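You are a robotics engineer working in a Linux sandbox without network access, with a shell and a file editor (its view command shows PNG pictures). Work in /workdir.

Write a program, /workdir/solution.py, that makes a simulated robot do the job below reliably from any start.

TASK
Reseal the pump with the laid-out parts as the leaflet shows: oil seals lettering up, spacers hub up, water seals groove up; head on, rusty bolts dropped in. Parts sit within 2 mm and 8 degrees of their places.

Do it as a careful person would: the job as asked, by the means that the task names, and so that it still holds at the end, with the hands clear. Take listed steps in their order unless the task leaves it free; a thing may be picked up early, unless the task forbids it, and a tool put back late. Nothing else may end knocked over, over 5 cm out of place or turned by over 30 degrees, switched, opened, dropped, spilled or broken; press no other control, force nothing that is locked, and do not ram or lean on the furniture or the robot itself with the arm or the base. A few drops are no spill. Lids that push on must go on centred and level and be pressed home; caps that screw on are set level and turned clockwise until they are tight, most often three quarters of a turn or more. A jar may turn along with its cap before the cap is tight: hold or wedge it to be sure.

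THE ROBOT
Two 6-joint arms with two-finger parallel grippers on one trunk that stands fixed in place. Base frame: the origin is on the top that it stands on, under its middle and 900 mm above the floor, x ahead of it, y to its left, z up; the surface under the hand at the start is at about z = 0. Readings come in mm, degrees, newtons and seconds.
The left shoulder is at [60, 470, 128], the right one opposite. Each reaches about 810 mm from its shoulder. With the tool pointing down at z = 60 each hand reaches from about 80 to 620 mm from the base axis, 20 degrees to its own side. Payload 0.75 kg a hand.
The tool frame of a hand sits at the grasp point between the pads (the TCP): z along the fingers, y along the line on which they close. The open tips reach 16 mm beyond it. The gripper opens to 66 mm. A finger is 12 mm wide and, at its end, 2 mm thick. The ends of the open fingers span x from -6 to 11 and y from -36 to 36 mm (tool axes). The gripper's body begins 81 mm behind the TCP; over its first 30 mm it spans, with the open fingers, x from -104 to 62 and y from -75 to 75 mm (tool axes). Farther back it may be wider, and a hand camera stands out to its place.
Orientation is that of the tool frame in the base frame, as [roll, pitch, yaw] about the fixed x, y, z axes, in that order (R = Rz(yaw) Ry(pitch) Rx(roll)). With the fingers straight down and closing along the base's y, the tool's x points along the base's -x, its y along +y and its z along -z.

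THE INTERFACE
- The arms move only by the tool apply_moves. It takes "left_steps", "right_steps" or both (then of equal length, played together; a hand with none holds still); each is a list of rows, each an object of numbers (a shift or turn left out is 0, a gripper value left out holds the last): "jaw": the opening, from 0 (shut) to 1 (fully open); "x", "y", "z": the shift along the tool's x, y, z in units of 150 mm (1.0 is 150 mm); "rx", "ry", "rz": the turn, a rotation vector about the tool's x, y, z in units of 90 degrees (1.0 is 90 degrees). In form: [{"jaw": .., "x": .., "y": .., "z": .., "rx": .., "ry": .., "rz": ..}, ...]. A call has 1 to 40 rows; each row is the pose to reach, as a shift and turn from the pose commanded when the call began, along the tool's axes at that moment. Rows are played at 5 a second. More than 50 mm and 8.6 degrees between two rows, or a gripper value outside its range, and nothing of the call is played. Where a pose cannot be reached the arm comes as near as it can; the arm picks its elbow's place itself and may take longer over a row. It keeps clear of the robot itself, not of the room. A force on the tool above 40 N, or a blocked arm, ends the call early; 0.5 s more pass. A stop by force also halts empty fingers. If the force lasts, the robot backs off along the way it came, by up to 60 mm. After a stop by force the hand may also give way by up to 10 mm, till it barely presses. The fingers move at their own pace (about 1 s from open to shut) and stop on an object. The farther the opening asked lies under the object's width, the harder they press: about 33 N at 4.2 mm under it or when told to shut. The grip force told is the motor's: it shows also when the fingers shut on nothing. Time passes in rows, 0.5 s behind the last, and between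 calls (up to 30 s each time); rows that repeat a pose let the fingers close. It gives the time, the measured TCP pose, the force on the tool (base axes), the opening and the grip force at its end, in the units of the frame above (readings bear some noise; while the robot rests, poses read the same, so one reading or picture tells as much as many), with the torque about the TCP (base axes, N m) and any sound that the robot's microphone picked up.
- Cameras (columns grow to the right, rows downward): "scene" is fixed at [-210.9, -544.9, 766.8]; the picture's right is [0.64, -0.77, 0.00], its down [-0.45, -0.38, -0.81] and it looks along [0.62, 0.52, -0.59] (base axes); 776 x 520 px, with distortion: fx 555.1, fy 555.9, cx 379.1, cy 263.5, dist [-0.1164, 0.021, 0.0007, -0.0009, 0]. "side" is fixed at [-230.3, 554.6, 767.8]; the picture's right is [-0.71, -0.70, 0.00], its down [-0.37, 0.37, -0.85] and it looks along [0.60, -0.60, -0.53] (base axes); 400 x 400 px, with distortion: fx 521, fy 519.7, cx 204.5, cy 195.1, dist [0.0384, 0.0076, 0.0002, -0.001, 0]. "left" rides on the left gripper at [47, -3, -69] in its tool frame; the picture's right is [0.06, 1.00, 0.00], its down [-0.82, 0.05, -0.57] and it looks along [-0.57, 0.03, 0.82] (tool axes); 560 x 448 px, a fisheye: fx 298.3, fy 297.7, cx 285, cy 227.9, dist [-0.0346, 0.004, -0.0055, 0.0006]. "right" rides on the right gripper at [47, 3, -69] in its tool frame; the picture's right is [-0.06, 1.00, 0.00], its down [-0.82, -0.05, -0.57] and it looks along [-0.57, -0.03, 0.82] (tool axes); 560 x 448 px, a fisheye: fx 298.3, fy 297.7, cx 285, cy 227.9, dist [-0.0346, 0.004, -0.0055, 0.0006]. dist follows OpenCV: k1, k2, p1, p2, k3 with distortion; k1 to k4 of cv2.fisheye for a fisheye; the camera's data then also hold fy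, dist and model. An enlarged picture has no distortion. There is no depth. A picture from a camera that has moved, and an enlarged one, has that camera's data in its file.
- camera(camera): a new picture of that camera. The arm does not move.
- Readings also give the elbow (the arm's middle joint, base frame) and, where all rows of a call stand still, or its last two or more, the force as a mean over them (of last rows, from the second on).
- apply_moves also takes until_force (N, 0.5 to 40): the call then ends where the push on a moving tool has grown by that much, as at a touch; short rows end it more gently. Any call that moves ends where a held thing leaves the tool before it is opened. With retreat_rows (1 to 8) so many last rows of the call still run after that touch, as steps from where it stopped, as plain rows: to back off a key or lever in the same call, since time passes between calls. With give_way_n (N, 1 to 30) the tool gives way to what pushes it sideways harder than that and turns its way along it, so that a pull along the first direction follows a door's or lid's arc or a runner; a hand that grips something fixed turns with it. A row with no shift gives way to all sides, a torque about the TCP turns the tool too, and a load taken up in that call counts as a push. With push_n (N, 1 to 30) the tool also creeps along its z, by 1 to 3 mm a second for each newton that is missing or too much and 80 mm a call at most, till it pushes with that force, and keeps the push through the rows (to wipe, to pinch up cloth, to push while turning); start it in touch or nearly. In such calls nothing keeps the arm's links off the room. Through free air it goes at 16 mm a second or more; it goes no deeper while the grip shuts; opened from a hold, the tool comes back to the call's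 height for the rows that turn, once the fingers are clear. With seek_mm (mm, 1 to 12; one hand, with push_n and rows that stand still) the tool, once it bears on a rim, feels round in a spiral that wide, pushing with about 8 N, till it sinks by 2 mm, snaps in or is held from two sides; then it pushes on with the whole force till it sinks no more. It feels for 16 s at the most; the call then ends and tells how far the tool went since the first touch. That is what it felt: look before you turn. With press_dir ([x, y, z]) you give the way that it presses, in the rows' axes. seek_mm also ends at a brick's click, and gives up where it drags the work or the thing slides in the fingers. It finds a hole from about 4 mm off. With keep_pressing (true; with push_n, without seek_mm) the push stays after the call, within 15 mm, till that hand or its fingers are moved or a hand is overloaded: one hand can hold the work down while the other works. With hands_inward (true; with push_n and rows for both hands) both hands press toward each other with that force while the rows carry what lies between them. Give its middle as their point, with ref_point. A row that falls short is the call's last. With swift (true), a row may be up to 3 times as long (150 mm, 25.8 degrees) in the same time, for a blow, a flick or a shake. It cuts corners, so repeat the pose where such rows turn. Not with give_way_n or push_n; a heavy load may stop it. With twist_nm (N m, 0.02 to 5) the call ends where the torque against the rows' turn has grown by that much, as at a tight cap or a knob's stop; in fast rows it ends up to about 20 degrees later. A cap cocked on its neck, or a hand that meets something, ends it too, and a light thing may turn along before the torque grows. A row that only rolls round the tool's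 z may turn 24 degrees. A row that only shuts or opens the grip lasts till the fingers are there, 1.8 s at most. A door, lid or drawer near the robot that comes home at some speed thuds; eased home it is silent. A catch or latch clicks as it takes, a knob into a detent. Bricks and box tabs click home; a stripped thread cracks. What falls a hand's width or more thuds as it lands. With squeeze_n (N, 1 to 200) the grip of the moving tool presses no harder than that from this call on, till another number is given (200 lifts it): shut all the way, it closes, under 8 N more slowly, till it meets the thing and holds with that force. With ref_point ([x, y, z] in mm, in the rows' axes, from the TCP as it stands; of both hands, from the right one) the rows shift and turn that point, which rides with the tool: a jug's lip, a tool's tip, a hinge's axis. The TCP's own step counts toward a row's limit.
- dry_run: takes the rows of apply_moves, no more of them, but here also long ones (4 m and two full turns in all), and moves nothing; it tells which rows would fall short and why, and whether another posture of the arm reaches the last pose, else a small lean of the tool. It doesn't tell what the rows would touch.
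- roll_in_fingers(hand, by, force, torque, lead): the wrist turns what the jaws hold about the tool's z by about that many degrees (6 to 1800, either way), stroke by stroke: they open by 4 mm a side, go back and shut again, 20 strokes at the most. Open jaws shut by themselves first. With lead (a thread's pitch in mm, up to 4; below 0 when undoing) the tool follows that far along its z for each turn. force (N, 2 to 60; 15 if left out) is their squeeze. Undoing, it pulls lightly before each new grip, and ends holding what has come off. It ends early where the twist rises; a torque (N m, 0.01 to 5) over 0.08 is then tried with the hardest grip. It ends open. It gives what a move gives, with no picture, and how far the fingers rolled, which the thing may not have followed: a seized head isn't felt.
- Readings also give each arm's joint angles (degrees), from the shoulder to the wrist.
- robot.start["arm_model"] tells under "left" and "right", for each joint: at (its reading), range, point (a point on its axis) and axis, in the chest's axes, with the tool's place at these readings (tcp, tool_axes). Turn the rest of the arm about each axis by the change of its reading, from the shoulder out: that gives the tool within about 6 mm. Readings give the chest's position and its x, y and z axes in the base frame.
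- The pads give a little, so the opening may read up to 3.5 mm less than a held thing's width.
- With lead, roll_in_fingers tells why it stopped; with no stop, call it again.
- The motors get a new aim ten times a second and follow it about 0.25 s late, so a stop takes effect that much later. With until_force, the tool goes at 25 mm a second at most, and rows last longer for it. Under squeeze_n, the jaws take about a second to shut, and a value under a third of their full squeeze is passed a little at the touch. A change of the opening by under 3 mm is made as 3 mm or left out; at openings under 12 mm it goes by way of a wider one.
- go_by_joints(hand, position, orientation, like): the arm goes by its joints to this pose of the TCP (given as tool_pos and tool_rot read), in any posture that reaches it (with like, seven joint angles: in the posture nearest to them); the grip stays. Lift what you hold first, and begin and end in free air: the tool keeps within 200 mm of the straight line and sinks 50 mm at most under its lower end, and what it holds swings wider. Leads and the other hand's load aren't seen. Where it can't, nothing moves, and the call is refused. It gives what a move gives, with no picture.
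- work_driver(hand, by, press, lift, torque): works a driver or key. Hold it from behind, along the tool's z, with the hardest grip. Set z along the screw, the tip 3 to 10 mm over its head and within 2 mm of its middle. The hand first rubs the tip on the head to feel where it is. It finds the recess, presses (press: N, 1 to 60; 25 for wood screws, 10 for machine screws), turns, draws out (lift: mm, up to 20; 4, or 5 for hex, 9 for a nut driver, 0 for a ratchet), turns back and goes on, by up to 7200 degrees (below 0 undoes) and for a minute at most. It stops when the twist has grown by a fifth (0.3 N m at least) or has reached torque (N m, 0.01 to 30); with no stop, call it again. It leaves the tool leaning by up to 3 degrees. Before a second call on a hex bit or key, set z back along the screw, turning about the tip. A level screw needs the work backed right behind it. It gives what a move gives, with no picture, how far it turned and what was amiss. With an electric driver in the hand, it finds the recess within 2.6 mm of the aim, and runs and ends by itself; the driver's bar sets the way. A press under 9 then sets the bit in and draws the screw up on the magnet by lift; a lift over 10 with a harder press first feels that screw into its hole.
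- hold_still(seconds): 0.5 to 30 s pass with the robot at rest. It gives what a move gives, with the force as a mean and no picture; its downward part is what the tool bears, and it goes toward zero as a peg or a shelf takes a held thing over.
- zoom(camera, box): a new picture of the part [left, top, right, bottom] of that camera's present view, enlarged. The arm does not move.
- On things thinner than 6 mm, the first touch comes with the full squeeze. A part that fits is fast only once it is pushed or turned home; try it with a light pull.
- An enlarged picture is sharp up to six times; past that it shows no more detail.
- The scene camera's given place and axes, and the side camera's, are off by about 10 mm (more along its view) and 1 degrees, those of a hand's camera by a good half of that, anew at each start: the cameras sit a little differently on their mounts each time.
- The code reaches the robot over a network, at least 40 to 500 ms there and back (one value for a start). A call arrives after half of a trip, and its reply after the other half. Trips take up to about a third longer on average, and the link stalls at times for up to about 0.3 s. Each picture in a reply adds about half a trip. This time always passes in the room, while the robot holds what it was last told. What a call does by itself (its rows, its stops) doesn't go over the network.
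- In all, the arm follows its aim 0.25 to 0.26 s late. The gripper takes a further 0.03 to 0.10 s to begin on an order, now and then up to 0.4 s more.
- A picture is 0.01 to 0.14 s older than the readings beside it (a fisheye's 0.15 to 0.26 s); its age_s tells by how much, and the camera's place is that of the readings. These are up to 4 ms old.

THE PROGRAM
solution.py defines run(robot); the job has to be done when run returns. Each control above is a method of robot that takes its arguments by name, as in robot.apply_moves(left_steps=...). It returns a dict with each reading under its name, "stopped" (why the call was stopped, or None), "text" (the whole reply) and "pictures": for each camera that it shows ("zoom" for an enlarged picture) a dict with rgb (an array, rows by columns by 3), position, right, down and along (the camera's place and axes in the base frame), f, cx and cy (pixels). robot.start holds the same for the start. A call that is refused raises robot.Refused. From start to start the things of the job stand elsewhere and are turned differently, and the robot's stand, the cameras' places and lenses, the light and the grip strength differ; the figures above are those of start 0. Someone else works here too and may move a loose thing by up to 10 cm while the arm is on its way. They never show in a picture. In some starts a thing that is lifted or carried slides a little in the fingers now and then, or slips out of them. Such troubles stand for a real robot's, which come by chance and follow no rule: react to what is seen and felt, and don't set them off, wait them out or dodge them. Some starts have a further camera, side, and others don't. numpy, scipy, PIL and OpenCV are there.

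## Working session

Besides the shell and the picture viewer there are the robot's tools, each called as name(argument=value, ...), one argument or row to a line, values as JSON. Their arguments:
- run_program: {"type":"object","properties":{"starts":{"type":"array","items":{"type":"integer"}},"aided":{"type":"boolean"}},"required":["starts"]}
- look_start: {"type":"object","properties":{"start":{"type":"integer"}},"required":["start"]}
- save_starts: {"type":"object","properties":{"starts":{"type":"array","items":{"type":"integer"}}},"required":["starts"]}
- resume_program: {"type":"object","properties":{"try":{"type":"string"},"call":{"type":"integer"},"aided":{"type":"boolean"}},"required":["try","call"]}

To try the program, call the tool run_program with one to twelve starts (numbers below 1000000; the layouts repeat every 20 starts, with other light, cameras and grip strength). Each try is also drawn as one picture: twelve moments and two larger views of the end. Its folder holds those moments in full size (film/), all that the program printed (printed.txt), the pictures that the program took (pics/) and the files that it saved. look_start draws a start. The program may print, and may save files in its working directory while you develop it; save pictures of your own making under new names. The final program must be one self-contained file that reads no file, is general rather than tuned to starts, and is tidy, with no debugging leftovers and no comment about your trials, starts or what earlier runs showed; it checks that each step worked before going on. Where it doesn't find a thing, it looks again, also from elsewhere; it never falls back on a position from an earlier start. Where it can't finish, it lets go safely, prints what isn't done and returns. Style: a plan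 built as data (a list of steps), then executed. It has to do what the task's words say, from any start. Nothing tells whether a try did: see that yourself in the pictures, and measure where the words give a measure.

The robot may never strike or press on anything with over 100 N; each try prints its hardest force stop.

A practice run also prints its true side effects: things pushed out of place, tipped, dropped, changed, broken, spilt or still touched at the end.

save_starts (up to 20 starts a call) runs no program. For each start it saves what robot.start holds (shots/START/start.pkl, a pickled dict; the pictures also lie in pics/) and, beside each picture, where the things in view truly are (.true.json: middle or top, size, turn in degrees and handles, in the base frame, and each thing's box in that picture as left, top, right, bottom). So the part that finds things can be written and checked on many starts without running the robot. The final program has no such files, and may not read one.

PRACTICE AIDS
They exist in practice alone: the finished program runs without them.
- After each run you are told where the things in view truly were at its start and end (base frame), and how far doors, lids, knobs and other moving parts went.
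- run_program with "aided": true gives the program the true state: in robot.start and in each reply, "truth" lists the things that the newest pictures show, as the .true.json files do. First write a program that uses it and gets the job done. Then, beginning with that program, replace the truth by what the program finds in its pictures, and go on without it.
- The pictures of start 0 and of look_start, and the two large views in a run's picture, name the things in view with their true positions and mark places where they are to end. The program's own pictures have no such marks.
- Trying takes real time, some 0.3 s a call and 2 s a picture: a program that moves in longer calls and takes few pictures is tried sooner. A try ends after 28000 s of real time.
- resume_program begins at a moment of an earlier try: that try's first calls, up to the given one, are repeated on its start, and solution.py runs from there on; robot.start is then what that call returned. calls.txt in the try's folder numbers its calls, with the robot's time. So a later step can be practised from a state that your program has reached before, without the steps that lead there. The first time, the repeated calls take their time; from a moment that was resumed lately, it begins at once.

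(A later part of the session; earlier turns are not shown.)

```bash
cd /workdir && cat dev/src/b_edges.py dev/src/c_parts.py
```

```text
# ---------------------------------------------------------------- fitting outlines to pictures

class Outline:
    """Points of a thing's edges, with tangents, outward directions and expected contrast.

    contrast is 1 where the inside is darker, -1 where it is lighter, 0 where either may be.
    """

    def __init__(self, points, tangents, outward, visible=True, contrast=0, group=0):
        count = len(points)
        self.points = np.asarray(points, float)
        self.tangents = np.broadcast_to(tangents, (count, 3))
        self.outward = np.broadcast_to(outward, (count, 3))
        self.visible = np.broadcast_to(visible, count)
        self.contrast = np.broadcast_to(contrast, count)
        self.group = np.broadcast_to(group, count)

    @staticmethod
    def join(parts, pose=None):
        whole = Outline(*(np.concatenate([getattr(p, name) for p in parts]) for name in (
            "points", "tangents", "outward", "visible", "contrast", "group")))
        if pose is not None:
            whole.points = pose(whole.points)
            whole.tangents, whole.outward = whole.tangents @ pose.rot.T, whole.outward @ pose.rot.T
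        return whole

    def in_picture(self, picture):
        """Pixels of the points and the outward normals there."""
        uv = picture.project(self.points)
        along = unit(picture.project(self.points + 0.1 * self.tangents) - uv)
        normal = along[:, ::-1] * [1, -1]
        out = picture.project(self.points + 0.1 * self.outward) - uv
        return uv, normal * np.where(np.sum(normal * out, 1) < 0, -1, 1)[:, None]


def spokes(count):
    angle = np.arange(count) * 2 * math.pi / count
    return np.c_[np.cos(angle), np.sin(angle), np.zeros(count)]


def circle(centre, radius, count, hole=False, **options):
    """A level circle; for a hole, its outside is toward the centre."""
    out = spokes(count)
    return Outline(centre + radius * out, out[:, [1, 0, 2]] * [-1, 1, 0], -out if hole else out, **options)


def segment(a, b, outward, count, **options):
    a, b = np.asarray(a, float), np.asarray(b, float)
    return Outline(a + ((np.arange(count) + 0.5) / count)[:, None] * (b - a), unit(b - a), outward, **options)


def at_level(points, eye, z):
    """Where the lines of sight to these points cross a level."""
    return eye + (points - eye) * ((z - eye[2]) / (points[..., 2] - eye[2]))[..., None]


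def edge_channels(picture):
    """Brightness on a scale that evens out shade, and yellowness."""
    if not hasattr(picture, "channels"):
        rgb = cv2.GaussianBlur(picture.rgb.astype(np.float32), (0, 0), 0.8)
        green, blue = rgb[..., 1], rgb[..., 2]
        picture.channels = np.dstack([rgb.mean(2), (green - blue) / (green + blue + 25)])
    return picture.channels


def edge_profiles(picture, outline, reach, yellow):
    """How well an edge fits at each whole offset along each point's normal."""
    uv, normal = outline.in_picture(picture)
    offsets = np.arange(-reach - 3, reach + 4)
    tangent = normal[:, ::-1] * [1, -1]
    grid = uv[:, None] + offsets[:, None] * normal[:, None]
    values = np.mean([picture.sample(edge_channels(picture), grid + k * tangent[:, None])
                      for k in (-3, -1.5, 0, 1.5, 3)], 0)
    slope = values[:, 3:-1] - values[:, 1:-3] + 0.5 * (values[:, 4:] - values[:, :-4])
    level = ndimage.maximum_filter1d(values[..., 0], 15, axis=1)[:, 2:-2] + 12
    light = slope[..., 0] / level
    contrast = outline.contrast[:, None]
    strength = np.where(contrast == 0, np.abs(light), light * contrast)
    if yellow:
        strength = np.hypot(np.maximum(strength, 0), yellow * slope[..., 1])
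    return uv, normal, strength, outline.visible & picture.shows(uv, 5)


def edge_points(picture, outline, reach, yellow, least):
    """The picture's edges nearest to an outline: pixels, normals and weights."""
    uv, normal, strength, usable = edge_profiles(picture, outline, reach, yellow)
    inner = strength[:, 1:-1]
    peak = (inner >= strength[:, :-2]) & (inner > strength[:, 2:]) & (inner > least)
    offsets = np.arange(-reach, reach + 1)
    merit = peak * np.sqrt(np.abs(inner)) * np.exp(-0.5 * (offsets / (0.7 * reach)) ** 2)
    rows, best = np.arange(len(uv)), merit.argmax(1)
    a, b, c = (strength[rows, best + k] for k in range(3))
    offset = offsets[best] + np.clip(0.5 * (a - c) / np.minimum(a - 2 * b + c, -1e-9), -0.5, 0.5)
    weight = usable * peak[rows, best] * np.minimum(1, np.abs(b) / (3 * least))
    return uv + offset[:, None] * normal, normal, weight, usable


class Fit:
    """The pose near a rough one that lays an outline on the pictures' edges, and the share found there.

    spread tells how far three shifts and three turns, along the given axes, may be off.
    """

    def __init__(self, pictures, outline, rough, spread, axes=np.eye(3), reaches=(14, 8, 5, 3), yellow=0.0,
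                 least=0.05):
        def placed(values):
            return Pose(rough.p + axes @ values[:3], turn(axes @ values[3:]) @ rough.rot)

        def misses(values):
            move = placed(values) @ placed(origin).inv()
            uv = np.concatenate([p.project(move(o.points)) for p, o in zip(pictures, outlines)])
            return np.sum((uv - target) * normal, 1)

        x, spread = np.zeros(6), np.array(spread, float)
        for reach in reaches:
            origin = x
            outlines = [outline(placed(x), p) for p in pictures]
            found = [edge_points(p, o, reach, yellow, least) for p, o in zip(pictures, outlines)]
            target, normal, weight, usable = (np.concatenate(v) for v in zip(*found))
            base = misses(x)
            slopes = np.array([(misses(x + 0.01 * d) - base) * 100 for d in np.eye(6)]).T
            for scale in np.geomspace(reach / 2, max(0.6, reach / 6), 6):
                miss = base + slopes @ (x - origin)
                w = weight / (1 + (miss / scale) ** 2) ** 2 / 4
                information = slopes.T @ (w[:, None] * slopes) + np.diag(spread ** -2)
                x = x - np.linalg.solve(information, slopes.T @ (w * miss) + x / spread ** 2)
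        self.pose = placed(x)
        self.hit, self.usable = weight * (np.abs(base + slopes @ (x - origin)) < 2), usable
        self.group = np.concatenate([o.group for o in outlines])
        self.deviation = np.sqrt(np.diag(np.linalg.inv(information)))
        self.share = self.hit.sum() / max(usable.sum(), 10)

    def share_of(self, group):
        mine = self.group == group
        return self.hit[mine].sum() / max(self.usable[mine].sum(), 3)

    def evidence(self, group):
        """Points of a group that were found, less those that should show and don't."""
        mine = self.group == group
        return 2 * self.hit[mine].sum() - self.usable[mine].sum()


def gradients(picture, step):
    """Shade-free brightness and yellowness gradients of the picture shrunk by a whole factor."""
    cache = picture.__dict__.setdefault("gradients", {})
    if step not in cache:
        small = cv2.GaussianBlur(edge_channels(picture), (0, 0), 0.6 * step)[::step, ::step].copy()
        small[..., 0] = np.log(small[..., 0] + 12)
        cache[step] = [cv2.Sobel(small, cv2.CV_32F, 1 - k, k) / 4 for k in (0, 1)]
    return cache[step]


def shift_scores(picture, outline, reach, step, yellow=0.0, cap=0.15):
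    """How well an outline fits when shifted over a square of pixels; also the shifts."""
    uv, normal = outline.in_picture(picture)
    count = math.ceil(reach / step)
    border = 2 * count + 1
    gx, gy = (np.pad(g, ((border, border), (border, border), (0, 0))) for g in gradients(picture, step))
    total = np.zeros((2 * count + 1, 2 * count + 1), np.float32)
    used = np.flatnonzero(outline.visible & picture.shows(uv, -reach))
    for k in used:
        u, v = np.round(uv[k] / step).astype(int) + border
        window = np.s_[v - count:v + count + 1, u - count:u + count + 1]
        (nx, ny), contrast = normal[k], outline.contrast[k]
        across = nx * gx[window] + ny * gy[window]
        along = np.abs(nx * gy[window] - ny * gx[window])
        value = (across[..., 0] * contrast if contrast else np.abs(across[..., 0])) - along[..., 0]
        if yellow:
            value = value + yellow * (np.abs(across[..., 1]) - along[..., 1])
        total += np.clip(value / cap, -0.5, 1)
    return total / max(len(used), 10), np.arange(-count, count + 1) * step


def best_match(picture, outline, roughs, reach, step, **options):
    """Of some rough poses, each shifted level by up to reach mm, the one that suits best; also its score."""
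    matches = []
    for rough in roughs:
        scale = picture.focal[0] / norm(rough.p - picture.camera.p)
        scores, shifts = shift_scores(picture, outline(rough, picture), reach * scale, step, **options)
        row, column = np.unravel_index(scores.argmax(), scores.shape)
        moved = picture.on_level(picture.project(rough.p) + [shifts[column], shifts[row]], rough.p[2])
        matches.append((Pose(moved, rough.rot), float(scores.max())))
    return max(matches, key=lambda match: match[1])
# ---------------------------------------------------------------- the parts' shapes

PLUNGER_RADIUS = 6.0
PLUNGERS = vec((0, -30, 14.5), (0, 0, 21.5), (0, 30, 18))
HOLES = vec((22, -54, 0), (22, 54, 0), (-22, -54, 0), (-22, 54, 0), (-22, 0, 0))
HOLE_RADIUS = 3.0
BOSS_HEIGHT = 24.0
PLATE_HEIGHT = 5.0
BOLT_LENGTH = 37.0  # from the middle of its head

# Rings as stacked tubes: the outer wall and the bore, each from (radius, z) up to (radius, z).
TUBES = {
    "oil seal": vec([[(10.0, 0.1), (10.0, 4.55)], [(6.0, 0.0), (5.92, 4.35)]]),
    "water seal": vec([[(9.8, 0.0), (10.5, 5.3)], [(6.3, 0.0), (5.96, 4.8)]]),
    "spacer": vec([[(12.9, 0.1), (12.95, 2.9)], [(6.5, 0.0), (6.65, 2.7)]],
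                  [[(9.25, 2.95), (9.2, 8.1)], [(7.85, 2.95), (7.92, 8.1)]]),
}
GROOVE = vec((9.58, 5.3), (7.42, 5.2))


def radial(points):
    return np.hypot(points[..., 0], points[..., 1])


def hidden_by(tubes, points, eye):
    """Which points are hidden from an eye above by upright tubes round the origin."""
    hidden = np.zeros(len(points), bool)
    for foot, top in tubes.transpose(0, 2, 1, 3):
        for (outer, z), (inner, _) in np.linspace(foot, top, 9):
            r = radial(at_level(points, eye, z))
            hidden |= (z > points[:, 2] + 0.6) & (r < outer - 0.05) & (r > inner + 0.05)
    return hidden


def ring_outline(shape, pose, picture, feet=True, plunger=None, count=48):
    """A ring's rims; group 0 is its contour, 1 its bore's contour, 2 the creases, 3 the groove.

    A dark ring's foot is lost in its own shadow where it lies on something. A plunger, given by its
    top, hides what lies behind it.
    """
    eye, tubes = pose.inv()(picture.camera.p), TUBES[shape]
    dark = 0 if shape == "spacer" else 1
    facing = spokes(count) @ eye
    parts = []
    for level, tube in enumerate(tubes):
        for hole, wall in enumerate(tube):
            flare = (wall[1, 0] - wall[0, 0]) / (wall[1, 1] - wall[0, 1])
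            wall_seen = (facing > wall[0, 0] + flare * eye[2]) != hole
            for top, (radius, z) in enumerate(wall):
                rim = circle(z * UP, radius, count, hole)
                contour = (wall_seen != top) & (level == 0)
                rim.visible = (wall_seen | (top == 1)) & ~hidden_by(tubes, rim.points, eye)
                if dark:
                    rim.visible &= contour & (feet or top == 1)
                rim.contrast, rim.group = contour * dark, np.where(contour, hole, 2)
                parts.append(rim)
    if shape == "water seal":
        parts += [circle(z * UP, radius, count, hole, contrast=1, group=3) for hole, (radius, z) in enumerate(GROOVE)]
    whole = Outline.join(parts, pose)
    if plunger is not None:
        for z in plunger[2] - np.arange(0, 22, 1.5):
            behind = radial(at_level(whole.points, picture.camera.p, z) - plunger) < PLUNGER_RADIUS + 0.7
            whole.visible = whole.visible & ~(behind & (z > whole.points[:, 2] - 1.5))
    return whole


def tube_flanks(radius, foot, top, eye, count, **options):
    """The two straight sides of an upright cylinder round the origin."""
    toward = unit(eye * [1, 1, 0])
    near = min(radius / max(radial(eye), 1e-6), 1.0)
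    sides = [near * toward + k * math.sqrt(1 - near ** 2) * np.cross(UP, toward) for k in (1, -1)]
    return [segment(radius * s + foot * UP, radius * s + top * UP, s, count, visible=near < 0.8, **options)
            for s in sides]


def tube_end(radius, z, way, eye, count, **options):
    """The part of a cylinder's end, facing up (way 1) or down, that lies on its contour."""
    rim = circle(z * UP, radius, count, **options)
    rim.visible = (spokes(count) @ eye > radius) != (way * (eye[2] - z) > 0)
    return rim


def bolt_outline(pose, picture):
    """A bolt's contour; group 0 is its shank, 1 its head, 2 its tip."""
    eye = pose.inv()(picture.camera.p)
    shank = (tube_flanks(3.0, -14, -4, eye, 8, contrast=1) + tube_flanks(2.8, 1 - BOLT_LENGTH, -14, eye, 16, contrast=1)
             + [tube_end(2.55, 0.2 - BOLT_LENGTH, -1, eye, 24, contrast=1, group=2)])
    head = tube_flanks(5.0, -2.8, 2.5, eye, 6, contrast=1, group=1)
    ends = [tube_end(4.7, 2.95, 1, eye, 32, contrast=1, group=1), tube_end(4.95, -3, -1, eye, 32, contrast=1, group=1)]
    for part in shank:
        part.visible = part.visible & (radial(at_level(part.points, eye, -3)) > (5.5 if eye[2] > -3 else 0))
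    ends[1].visible &= np.abs(ends[1].points @ np.cross(UP, unit(eye * [1, 1, 0]))) > 3.4
    return Outline.join(shank + head + ends, pose)


def plunger_outline(pose, picture, length=10.0):
    """The face, the chamfer's foot and the flanks of a plunger."""
    eye = pose.inv()(picture.camera.p)
    parts = [circle(0 * UP, 5.2, 36), circle(-0.8 * UP, PLUNGER_RADIUS, 36, group=1)]
    if length > 2:
        parts += tube_flanks(PLUNGER_RADIUS, -length, -1, eye, 10, group=2)
    return Outline.join(parts, pose)


def pump_outline(pose, picture):
    """The pump's bolt holes (groups 0 to 4) and the faces of its plungers."""
    return Outline.join([circle(hole, HOLE_RADIUS, 24, contrast=1, group=k) for k, hole in enumerate(HOLES)]
                        + [circle(top, 5.2, 24, group=5) for top in PLUNGERS], pose)


def behind_head(points, eye):
    """Which points of the head its towers and its pipe hide from an eye above."""
    hidden = np.zeros(len(points), bool)
    for z, radius in zip(range(6, 60, 3), [16] * 5 + [13] * 9 + [11] * 4):
        crossed = at_level(points, eye, z)
        solid = np.min([radial(crossed - (0, y, 0)) for y in (-30, 0, 30)], 0) < radius
        solid |= (np.abs(crossed[:, 1]) < 67) & (np.hypot(crossed[:, 0], z - 38) < 11)
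        if z <= BOSS_HEIGHT:
            solid |= np.min([radial(crossed - hole) for hole in HOLES], 0) < 6.3
        hidden |= solid & (z > points[:, 2] + 0.5)
    return hidden


def head_outline(pose, picture):
    """The holes of the head's bosses (groups 0 to 4), the bosses' rims (5) and its plate's contour (6)."""
    eye = pose.inv()(picture.camera.p)
    parts = [circle(hole + BOSS_HEIGHT * UP, 3.3, 24, contrast=1, group=k) for k, hole in enumerate(HOLES)]
    parts += [circle(hole + BOSS_HEIGHT * UP, 5.8, 24, group=5) for hole in HOLES]
    for out, reach, half in ((EX, 29, 60), (-EX, 29, 60), (EY, 66, 23), (-EY, 66, 23)):
        middle = reach * out + (0 if eye @ out > reach else PLATE_HEIGHT) * UP
        along = half * np.cross(UP, out)
        parts.append(segment(middle - along, middle + along, out, int(half / 1.5), group=6))
    whole = Outline.join(parts)
    whole.visible = ~behind_head(whole.points, eye)
    return Outline.join([whole], pose)
```

```bash
cd /workdir && cat dev/src/d_map.py dev/src/e_see.py dev/src/f_bench.py
```

```text
# ---------------------------------------------------------------- the map of the bench

def peaks(score, least, apart):
    """Indices of the local maxima of a score, the best first."""
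    tops = np.argwhere((score == ndimage.maximum_filter(score, 5)) & (score > least))
    kept = []
    for top in tops[np.argsort(-score[tuple(tops.T)])][:400]:
        if all(norm(top - other) > apart for other in kept):
            kept.append(top)
    return kept


def shifted_image(image, offset):
    """The image's values at each pixel plus an offset (row, column)."""
    move = np.float32([[1, 0, -offset[1]], [0, 1, -offset[0]]])
    return cv2.warpAffine(image, move, image.shape[::-1], borderMode=cv2.BORDER_REPLICATE)


def round_about(image, radius, rank):
    """Of 16 values on a circle round each pixel, the one of this rank."""
    values = np.array([shifted_image(image, radius * spoke) for spoke in spokes(16)])
    return np.partition(values, rank, axis=0)[rank]


def box_kernel(half_length, half_width, yaw, reach):
    x, y = np.mgrid[-reach:reach + 1, -reach:reach + 1]
    along, across = (np.dstack([x, y]) @ rot_z(yaw)[:2, :2]).transpose(2, 0, 1)
    return np.float32(np.clip(half_length + 0.5 - np.abs(along), 0, 1) * np.clip(half_width + 0.5 - np.abs(across), 0, 1))


class Map:
    """The bench top from above, a pixel a millimetre, as the median of hand-camera pictures."""

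    LOW, HIGH = vec(70, -400), vec(680, 480)

    def __init__(self, pictures, z=3.0, low=LOW, high=HIGH):
        self.low = np.floor(low)
        x, y = np.mgrid[self.low[0]:high[0], self.low[1]:high[1]]
        grid = np.dstack([x, y, np.full_like(x, z)])
        layers = np.full((len(pictures),) + x.shape + (3,), np.inf, np.float16)
        self.views = np.zeros(x.shape, int)
        for layer, picture in zip(layers, pictures):
            uv, sight = picture.project(grid), grid - picture.camera.p
            seen = (picture.shows(uv) & (unit(sight)[..., 2] < -0.6)
                    & (picture.sample(picture.arm.open_view, uv) > 0))
            if seen.sum() > 500:
                values = np.log(picture.sample(picture.rgb, uv)[seen] + 8.0)
                layer[seen] = values - np.median(values, 0)
                self.views += seen
        layers.sort(0)
        middle = [np.take_along_axis(layers, k[None, ..., None], 0)[0].astype(np.float32)
                  for k in (np.maximum(self.views - 1, 0) // 2, self.views // 2)]
        self.colour = np.nan_to_num(np.mean(middle, 0), posinf=0)
        self.dark = -self.colour.mean(2)
        self.yellow = cv2.GaussianBlur(self.colour[..., 1] - self.colour[..., 2], (0, 0), 1)

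    def place(self, index):
        return np.r_[self.low + index, 0]

    def rings(self, image, wall, outside, least):
        score = round_about(image, wall, 3) - round_about(image, outside, 9)
        return [(self.place(i), score[tuple(i)]) for i in peaks(score, least, 14)]

    def seals(self):
        """Places and scores of what may be seals, the likeliest first."""
        return self.rings(cv2.GaussianBlur(self.dark, (0, 0), 0.8), 8.2, 13.5, 0.3)

    def spacers(self):
        return self.rings(self.yellow, 10.0, 17.0, 0.08)

    def bolts(self):
        """Middles, scores and headings (either way) of short, dark, rusty bars."""
        dark = cv2.GaussianBlur(self.dark, (0, 0), 1.0)
        rust = cv2.GaussianBlur(self.colour[..., 0] - self.colour[..., 2], (0, 0), 1.0)
        best, way = np.zeros_like(dark), np.zeros_like(dark)
        for yaw in range(0, 180, 6):
            along, across = rot_z(yaw).T[:2]
            ridge = dark - np.maximum(shifted_image(dark, 8 * across), shifted_image(dark, -8 * across))
            line = np.sort([shifted_image(ridge, s * along) for s in np.linspace(-16, 16, 9)], 0)[:6].mean(0)
            beyond = np.maximum(*(np.minimum(shifted_image(ridge, 25 * s), shifted_image(ridge, 31 * s))
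                                  for s in (along, -along)))
            red = np.mean([shifted_image(rust, s * along) for s in np.linspace(-16, 16, 9)], 0)
            score = (line - 0.7 * np.maximum(beyond, 0)) * np.clip(red / 0.12, 0, 1)
            way[score > best] = yaw
            best = np.maximum(best, score)
        return [(self.place(i), best[tuple(i)], way[tuple(i)]) for i in peaks(best, 0.25, 18)]

    def rectangle(self, image, length, width, yaws):
        """Middle, heading and score of the rectangle that stands out most from what is round it."""
        small, best = cv2.resize(image, None, fx=0.5, fy=0.5, interpolation=cv2.INTER_AREA), (None, 0, 0)
        reach = int(math.hypot(length, width) / 4) + 8
        for yaw in yaws:
            inner, outer = (box_kernel(length / 4 + k, width / 4 + k, yaw, reach) for k in (0, 5))
            score = cv2.filter2D(small, -1, inner / inner.sum() - (outer - inner) / (outer - inner).sum(),
                                 borderType=cv2.BORDER_CONSTANT)
            top = np.unravel_index(score.argmax(), score.shape)
            if score[top] > best[2]:
                best = (self.place(2 * np.array(top) + 0.5), yaw, float(score[top]))
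        return best

    def head(self):
        return self.rectangle(np.clip(self.yellow, 0, 0.3) / 0.3, 58, 132, range(-90, 90, 3))

    def pump(self):
        return self.rectangle(np.clip(self.dark - 0.25, 0, 0.4) / 0.4, 130, 190, range(-30, 31, 3))

    def taken(self):
        """Where something other than the bare top shows; stains have no sharp edges."""
        smooth, window = cv2.GaussianBlur(self.colour, (0, 0), 1.0), np.ones((5, 5))
        edges = (cv2.dilate(smooth, window) - cv2.erode(smooth, window)).max(2) > 0.3
        edges &= ndimage.minimum_filter(self.views, 9) > 0
        odd = (np.ptp(smooth, axis=2) > 0.25) | (self.dark > 0.8) | (self.dark < -0.38)
        solid = ndimage.binary_propagation(edges, mask=edges | odd) | (self.views == 0)
        solid = ndimage.binary_fill_holes(ndimage.binary_closing(solid, iterations=2, border_value=1))
        return ndimage.binary_opening(ndimage.binary_erosion(solid, border_value=1), border_value=1)
# ---------------------------------------------------------------- seeing the parts from close by

LEVEL = np.eye(3)
FIXED = 0.01


def shape_of(kind):
    return "spacer" if kind.endswith("spacer") else kind


def lying_bolt(middle, way):
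    """The pose of a bolt on the bench whose head lies toward a heading from its middle."""
    rot = rot_z(way) @ rot_y(87)
    return Pose(middle + 17 * rot[:, 2], rot)


def resting(kind, spot, way):
    """The pose of a ring or bolt that lies at a spot of the bench top."""
    return lying_bolt(spot + 4.1 * UP, way) if kind == "bolt" else Pose(spot, rot_z(way))


def middle_of(kind, pose):
    return pose({"bolt": -17, "head": 24}.get(kind, 3) * UP)


def see_ring(picture, shape, rough, reach):
    """A ring that lies on the bench."""
    yellow = float(shape == "spacer")
    start, _ = best_match(picture, partial(ring_outline, shape), [rough], reach, 3, yellow=yellow)
    fits = [Fit([picture], partial(ring_outline, shape, feet=False), start, (2, 2, 2, tilt, tilt, FIXED),
                reaches=reaches, yellow=yellow) for tilt, reaches in ((1, (14, 8, 5, 3)), (8, (18, 14, 10, 8, 5, 3)))]
    return fits[int(fits[1].share > fits[0].share + 0.06)]


def face_shades(picture, pose, radii, z):
    """Logarithms of the brightness on circles round a ring's axis: radius by angle."""
    points = pose(np.multiply.outer(radii, spokes(216)) + z * UP)
    return np.log(picture.sample(cv2.GaussianBlur(picture.gray(), (0, 0), 1.1), picture.project(points)) + 3)


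def groove_depth(picture, pose):
    """How much darker the middle of a seal's face is than its inner lip."""
    lip, middle = (face_shades(picture, pose, radii, 4.9).mean(0) for radii in ((6.6, 6.9), (8.2, 8.5, 8.8)))
    return float(np.median(lip - middle))


def lettering(picture, pose):
    """How strongly the eight lettered panels of an oil seal show on a ring's face."""
    shade = face_shades(picture, pose, np.linspace(7.7, 8.9, 5), 4.5).mean(0)
    ripple = np.clip(shade - ndimage.median_filter(shade, 31, mode="wrap"), -0.5, 0.5)
    return float(abs(np.fft.rfft(ripple)[8])) * 2 / len(ripple)


def see_seal(picture, rough, reach):
    """The fit and the kind of a dark ring on the bench; a plain washer has no kind."""
    water = see_ring(picture, "water seal", rough, reach)
    if water.share_of(3) > 0.7 and groove_depth(picture, water.pose) > 0.3:
        return water, "water seal"
    oil = see_ring(picture, "oil seal", rough, reach)
    return oil, "oil seal" if lettering(picture, oil.pose) > 0.1 else None


def brassiness(pictures, place):
    """How yellow a spacer is beside the bench top, over the views that are free of glare."""
    radii, values = np.arange(7, 23, 0.7), []
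    for picture in pictures:
        uv = picture.project(place + 3 * UP + np.multiply.outer(radii, spokes(48)))
        if (25 < angle_between(picture.camera.p - place, UP) < 70 and picture.shows(uv).all()
                and picture.sample(picture.arm.open_view, uv).all()):
            rgb = picture.sample(picture.rgb.astype(np.float32), uv)
            yellow = np.log((rgb[..., 1] + 4) / (rgb[..., 2] + 4))
            yellow = (yellow - np.median(yellow[radii > 17]))[radii < 13.5]
            brass = (yellow > 0.2) & (rgb[radii < 13.5].max(2) < 250)
            if brass.mean() > 0.4:
                values.append(np.median(yellow[brass]))
    return float(np.mean(values)) if values else math.nan


def see_bolt(picture, rough, reach):
    way, middle = heading(rough.rot[:, 2]), middle_of("bolt", rough)
    roughs = [lying_bolt(middle, way + back + d) for back in (0, 180) for d in range(-9, 10, 3)]
    start, _ = best_match(picture, bolt_outline, roughs, reach, 4)
    return Fit([picture], bolt_outline, start, (2, 2, 1.2, 1.5, 1.5, 5))


def see_head(picture, rough, reach, turns=range(-6, 7, 2)):
    """The standing head, and how clearly its fifth boss tells which way round it is."""
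    start, _ = best_match(picture, head_outline, [Pose(rough.p, rot_z(d) @ rough.rot) for d in turns], reach, 2, yellow=1)
    fits = [Fit([picture], head_outline, Pose(start.p, rot_z(back) @ start.rot), (3, 3, 2, 0.3, 0.3, 3),
                reaches=(8, 6, 4, 3), yellow=1, least=0.04) for back in (0, 180)]
    return max(fits, key=lambda fit: fit.evidence(4)), abs(fits[0].evidence(4) - fits[1].evidence(4))


def see_held_head(picture, hold):
    """The head between the fingers: it can swivel about the line on which they close."""
    rough = picture.tool @ hold
    return Fit([picture], head_outline, rough, (1, 1.5, 1, 2, 1, 1.5), rough.rot, (14, 10, 8, 6, 4, 3), 1, 0.04)


def see_pump(pictures, rough, reach):
    roughs = [Pose(rough.p, rot_z(d) @ rough.rot) for d in range(-4, 5, 2)]
    start, _ = best_match(pictures[-1], pump_outline, roughs, reach, 2)
    return Fit(pictures, pump_outline, start, (3, 3, 3, 0.2, 0.2, 2), reaches=(10, 8, 6, 4, 3), least=0.03)


def see_held_ring(picture, shape, hold):
    """A ring between the fingers: it can slide along them and swivel about the line on which they close."""
    return Fit([picture], partial(ring_outline, shape), picture.tool @ hold, (1.5, 0.6, 1.2, 1.5, 6, FIXED),
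               picture.tool.rot, (24, 18, 14, 10, 8, 5, 3), float(shape == "spacer"))


def see_held_bolt(picture, hold):
    """A bolt whose head is between the fingers: it can swivel about the line on which they close."""
    def outline(pose, picture):
        whole = bolt_outline(pose, picture)
        whole.contrast = whole.contrast * (whole.group != 1)
        return whole

    tool = picture.tool
    roughs = [tool @ Pose(hold.p, rot_y(d) @ hold.rot) for d in range(-12, 13, 2)]
    start, _ = best_match(picture, outline, roughs, 1.0, 3)
    return Fit([picture], outline, start, (1.0, 0.6, 1.0, 2, 4, 2), tool.rot, (14, 10, 8, 5, 3))


def see_boss(picture, rough):
    """The top of one of the head's bosses, with its hole."""
    def outline(pose, picture):
        return Outline.join([circle(0 * UP, 3.3, 36, contrast=1), circle(0 * UP, 5.8, 36, group=1)], pose)

    start, _ = best_match(picture, outline, [rough], 2.5, 2, yellow=1)
    return Fit([picture], outline, start, (1, 1, 0.3, FIXED, FIXED, FIXED), reaches=(8, 6, 4, 3), yellow=1, least=0.04)


def see_standing_bolt(picture, boss):
    """A bolt in a boss, at any height."""
    def outline(pose, picture):
        whole = bolt_outline(pose, picture)
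        whole.visible = whole.visible & (whole.points[:, 2] > boss[2] - 1)
        return whole

    start, _ = best_match(picture, outline, [Pose(boss + z * UP, LEVEL) for z in np.arange(2, 34, 0.7)], 0.8, 2)
    return Fit([picture], outline, start, (0.6, 0.6, 2, 1, 1, FIXED), reaches=(8, 6, 4, 3))


def see_plunger(picture, pump, index, floor):
    """The top of a plunger, which can slide up and down; rings hide it up to a level above the pump's top."""
    def outline(pose, picture):
        return plunger_outline(pose, picture, min(10.0, pose.p[2] - pump.p[2] - floor))

    roughs = [Pose(pump(np.r_[PLUNGERS[index, :2], z]), LEVEL) for z in np.arange(13.5, 22.6, 0.75)]
    start, _ = best_match(picture, outline, roughs, 1.0, 2)
    return Fit([picture], outline, start, (0.7, 0.7, 1.5, FIXED, FIXED, FIXED), reaches=(8, 6, 4, 3), least=0.03)


def see_threaded_ring(picture, shape, top, seat):
    """A ring on a plunger: level at any height down to its seat, or hanging askew from the plunger's top."""
    outline, yellow = partial(ring_outline, shape, plunger=top), float(shape == "spacer")
    level = [Pose(np.r_[top[:2], z], LEVEL) for z in np.arange(seat - 1, top[2] + 1, 0.7)]
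    askew = [Pose(top + 0.7 * low - (1 + 0.07 * tilt) * UP, turn(np.cross(UP, low) * tilt))
             for tilt in (7, 14, 21, 28, 35) for low in spokes(16)]
    starts = [best_match(picture, outline, roughs, reach, 2, yellow=yellow)[0] for roughs, reach in ((level, 0.6), (askew, 2.5))]
    fits = [Fit([picture], outline, start, (0.8, 0.8, 3, 6, 6, FIXED), reaches=(12, 10, 8, 6, 4, 3), yellow=yellow)
            for start in starts]
    return fits[int(fits[1].share > fits[0].share + 0.03)]
# ---------------------------------------------------------------- what stands on the bench

TRUNK_ROOM = 50.0  # round the robot's own trunk
PUMP_HEIGHT = 81.0
PUMP_BOXES = [(-66, 66, -97, 97, 14), (-45, 45, -68, 68, 82), (-8, 8, -38, 38, 103), (-50, 50, 68, 135, 100)]
HEAD_BOXES = [(-30, 30, -67, 67, 25), (-10, 10, -67, 67, 48), (-11, 11, -42, 42, 58)]


class Part:
    """A loose part: where it lies, or how a hand holds it."""

    def __init__(self, kind, pose):
        self.kind, self.pose, self.hold, self.fitted = kind, pose, None, False

    @property
    def middle(self):
        return middle_of(self.kind, self.pose)


def disc(radius):
    return cv2.getStructuringElement(cv2.MORPH_ELLIPSE, (2 * radius + 1, 2 * radius + 1))


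def finger_points(jaw):
    """Points on the fingers, in the tool's frame."""
    return np.array([TIP + (x * (6 + 0.15 * back), side * (jaw / 2 + out * min(2 + 0.5 * back, 38)), -back)
                     for back in (0, 4, 9, 16, 25, 36, 50, 65, 80) for x in (-1, -0.5, 0, 0.5, 1)
                     for side in (-1, 1) for out in (0, 1)])


BODY = np.array([(x, y, z) for x in np.linspace(-62, 62, 7) for y in np.linspace(-75, 75, 8) for z in (-81, -125)]
                + [(x, y, z) for x in (-104, -83) for y in (-30, -10, 10, 30) for z in (-81, -125)]
                + [(x, y, z) for x in (30, 50, 70) for y in (-22, 0, 22) for z in (-64, -90)]
                + [(45 * x, 45 * y, z) for x, y, _ in spokes(8) for z in (-160, -200)], float)


class Bench:
    """A map of heights: the pump, the parts and all else that the survey showed."""

    def __init__(self, chart, pump, parts):
        self.low, self.pump, self.parts = chart.low, pump, parts
        self.clutter = np.zeros(chart.dark.shape, np.float32)
        known = cv2.dilate(np.uint8(self.heights() > 0), disc(3))
        brass = cv2.dilate(known, disc(25)) & cv2.dilate(np.uint8(chart.yellow > 0.08), disc(3))
        taken = cv2.morphologyEx(np.uint8(chart.taken()) & ~(known | brass), cv2.MORPH_OPEN, disc(1))
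        broad = taken & cv2.dilate(cv2.morphologyEx(taken, cv2.MORPH_OPEN, disc(16)), disc(8))
        rim = np.ones_like(taken)
        rim[1:-35, 1:-1] = chart.views[1:-35, 1:-1] == 0
        self.clutter += np.maximum(7 * taken, 32 * broad)
        self.clutter[(rim & taken) > 0] = 100

    def draw_boxes(self, heights, pose, boxes, foot):
        for x0, x1, y0, y1, top in sorted(boxes, key=lambda box: box[4]):
            corners = pose([(x0, y0, 0), (x1, y0, 0), (x1, y1, 0), (x0, y1, 0)])[:, :2] - self.low
            cv2.fillConvexPoly(heights, np.int32(np.round(corners[:, ::-1])), float(foot + top))

    def heights(self, but=None):
        heights = self.clutter.copy()
        self.draw_boxes(heights, self.pump, PUMP_BOXES, 0)
        for part in self.parts:
            if part is but or part.hold is not None:
                continue
            if part.kind == "head":
                self.draw_boxes(heights, part.pose, HEAD_BOXES, part.pose.p[2])
                continue
            ends = part.pose(np.outer((0, -34) if part.kind == "bolt" else (0, 0), UP))
            width, top = {"bolt": (9, 5), "spacer": (26, 8)}.get(shape_of(part.kind), (21, 5))
            layer = np.zeros_like(heights)
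            cv2.line(layer, *np.int32(np.round(ends[:, 1::-1] - self.low[::-1])).tolist(), float(ends[0, 2] + top), width)
            heights = np.maximum(heights, layer)
        return heights

    def under(self, image, points):
        """A map's values under these points."""
        index = np.clip(np.round(points[..., :2] - self.low).astype(int), 0, np.array(image.shape) - 1)
        return image[index[..., 0], index[..., 1]]

    def room(self, but=None):
        """How far each spot lies from the nearest thing and from the map's edge."""
        return ndimage.distance_transform_edt(np.pad(self.heights(but)[1:-1, 1:-1] == 0, 1))


class Clearance:
    """Judges poses of a hand against the heights on the bench."""

    def __init__(self, bench, jaw, but=None):
        self.under, self.heights = bench.under, bench.heights(but)
        self.near = cv2.dilate(self.heights, disc(3))
        self.wide = cv2.dilate(self.heights, disc(10))
        self.fingers = finger_points(jaw)

    def clear(self, points, gap):
        return bool((points[:, 2] > self.under(self.wide, points) + gap).all() and radial(points).min() > TRUNK_ROOM)

    def cost(self, pose):
        """Grows as the fingers come near small things; infinite if the hand would strike something."""
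        fingers, body = pose(self.fingers), pose(BODY)
        near = self.under(self.near, fingers)
        if not self.clear(body, 5) or ((near > 12) & (near > fingers[:, 2])).any():
            return math.inf
        height = np.maximum(fingers[:, 2], 0.1)
        return 3.0 * (self.under(self.heights, fingers) > height).sum() + 0.7 * (near > height).sum()

    def passes(self, poses, load):
        """Whether the hand, and these points of its load, can swing through these poses."""
        return self.clear(np.concatenate([pose(np.r_[self.fingers, BODY, load]) for pose in poses]), 12)

    def shows(self, camera, point):
        """Whether nothing stands between a camera and the neighbourhood of a point."""
        sight = point + np.linspace(0.1, 0.9, 25)[:, None] * (camera - point)
        return bool((self.under(self.wide, sight) < np.maximum(sight[:, 2], 15)).all())
```

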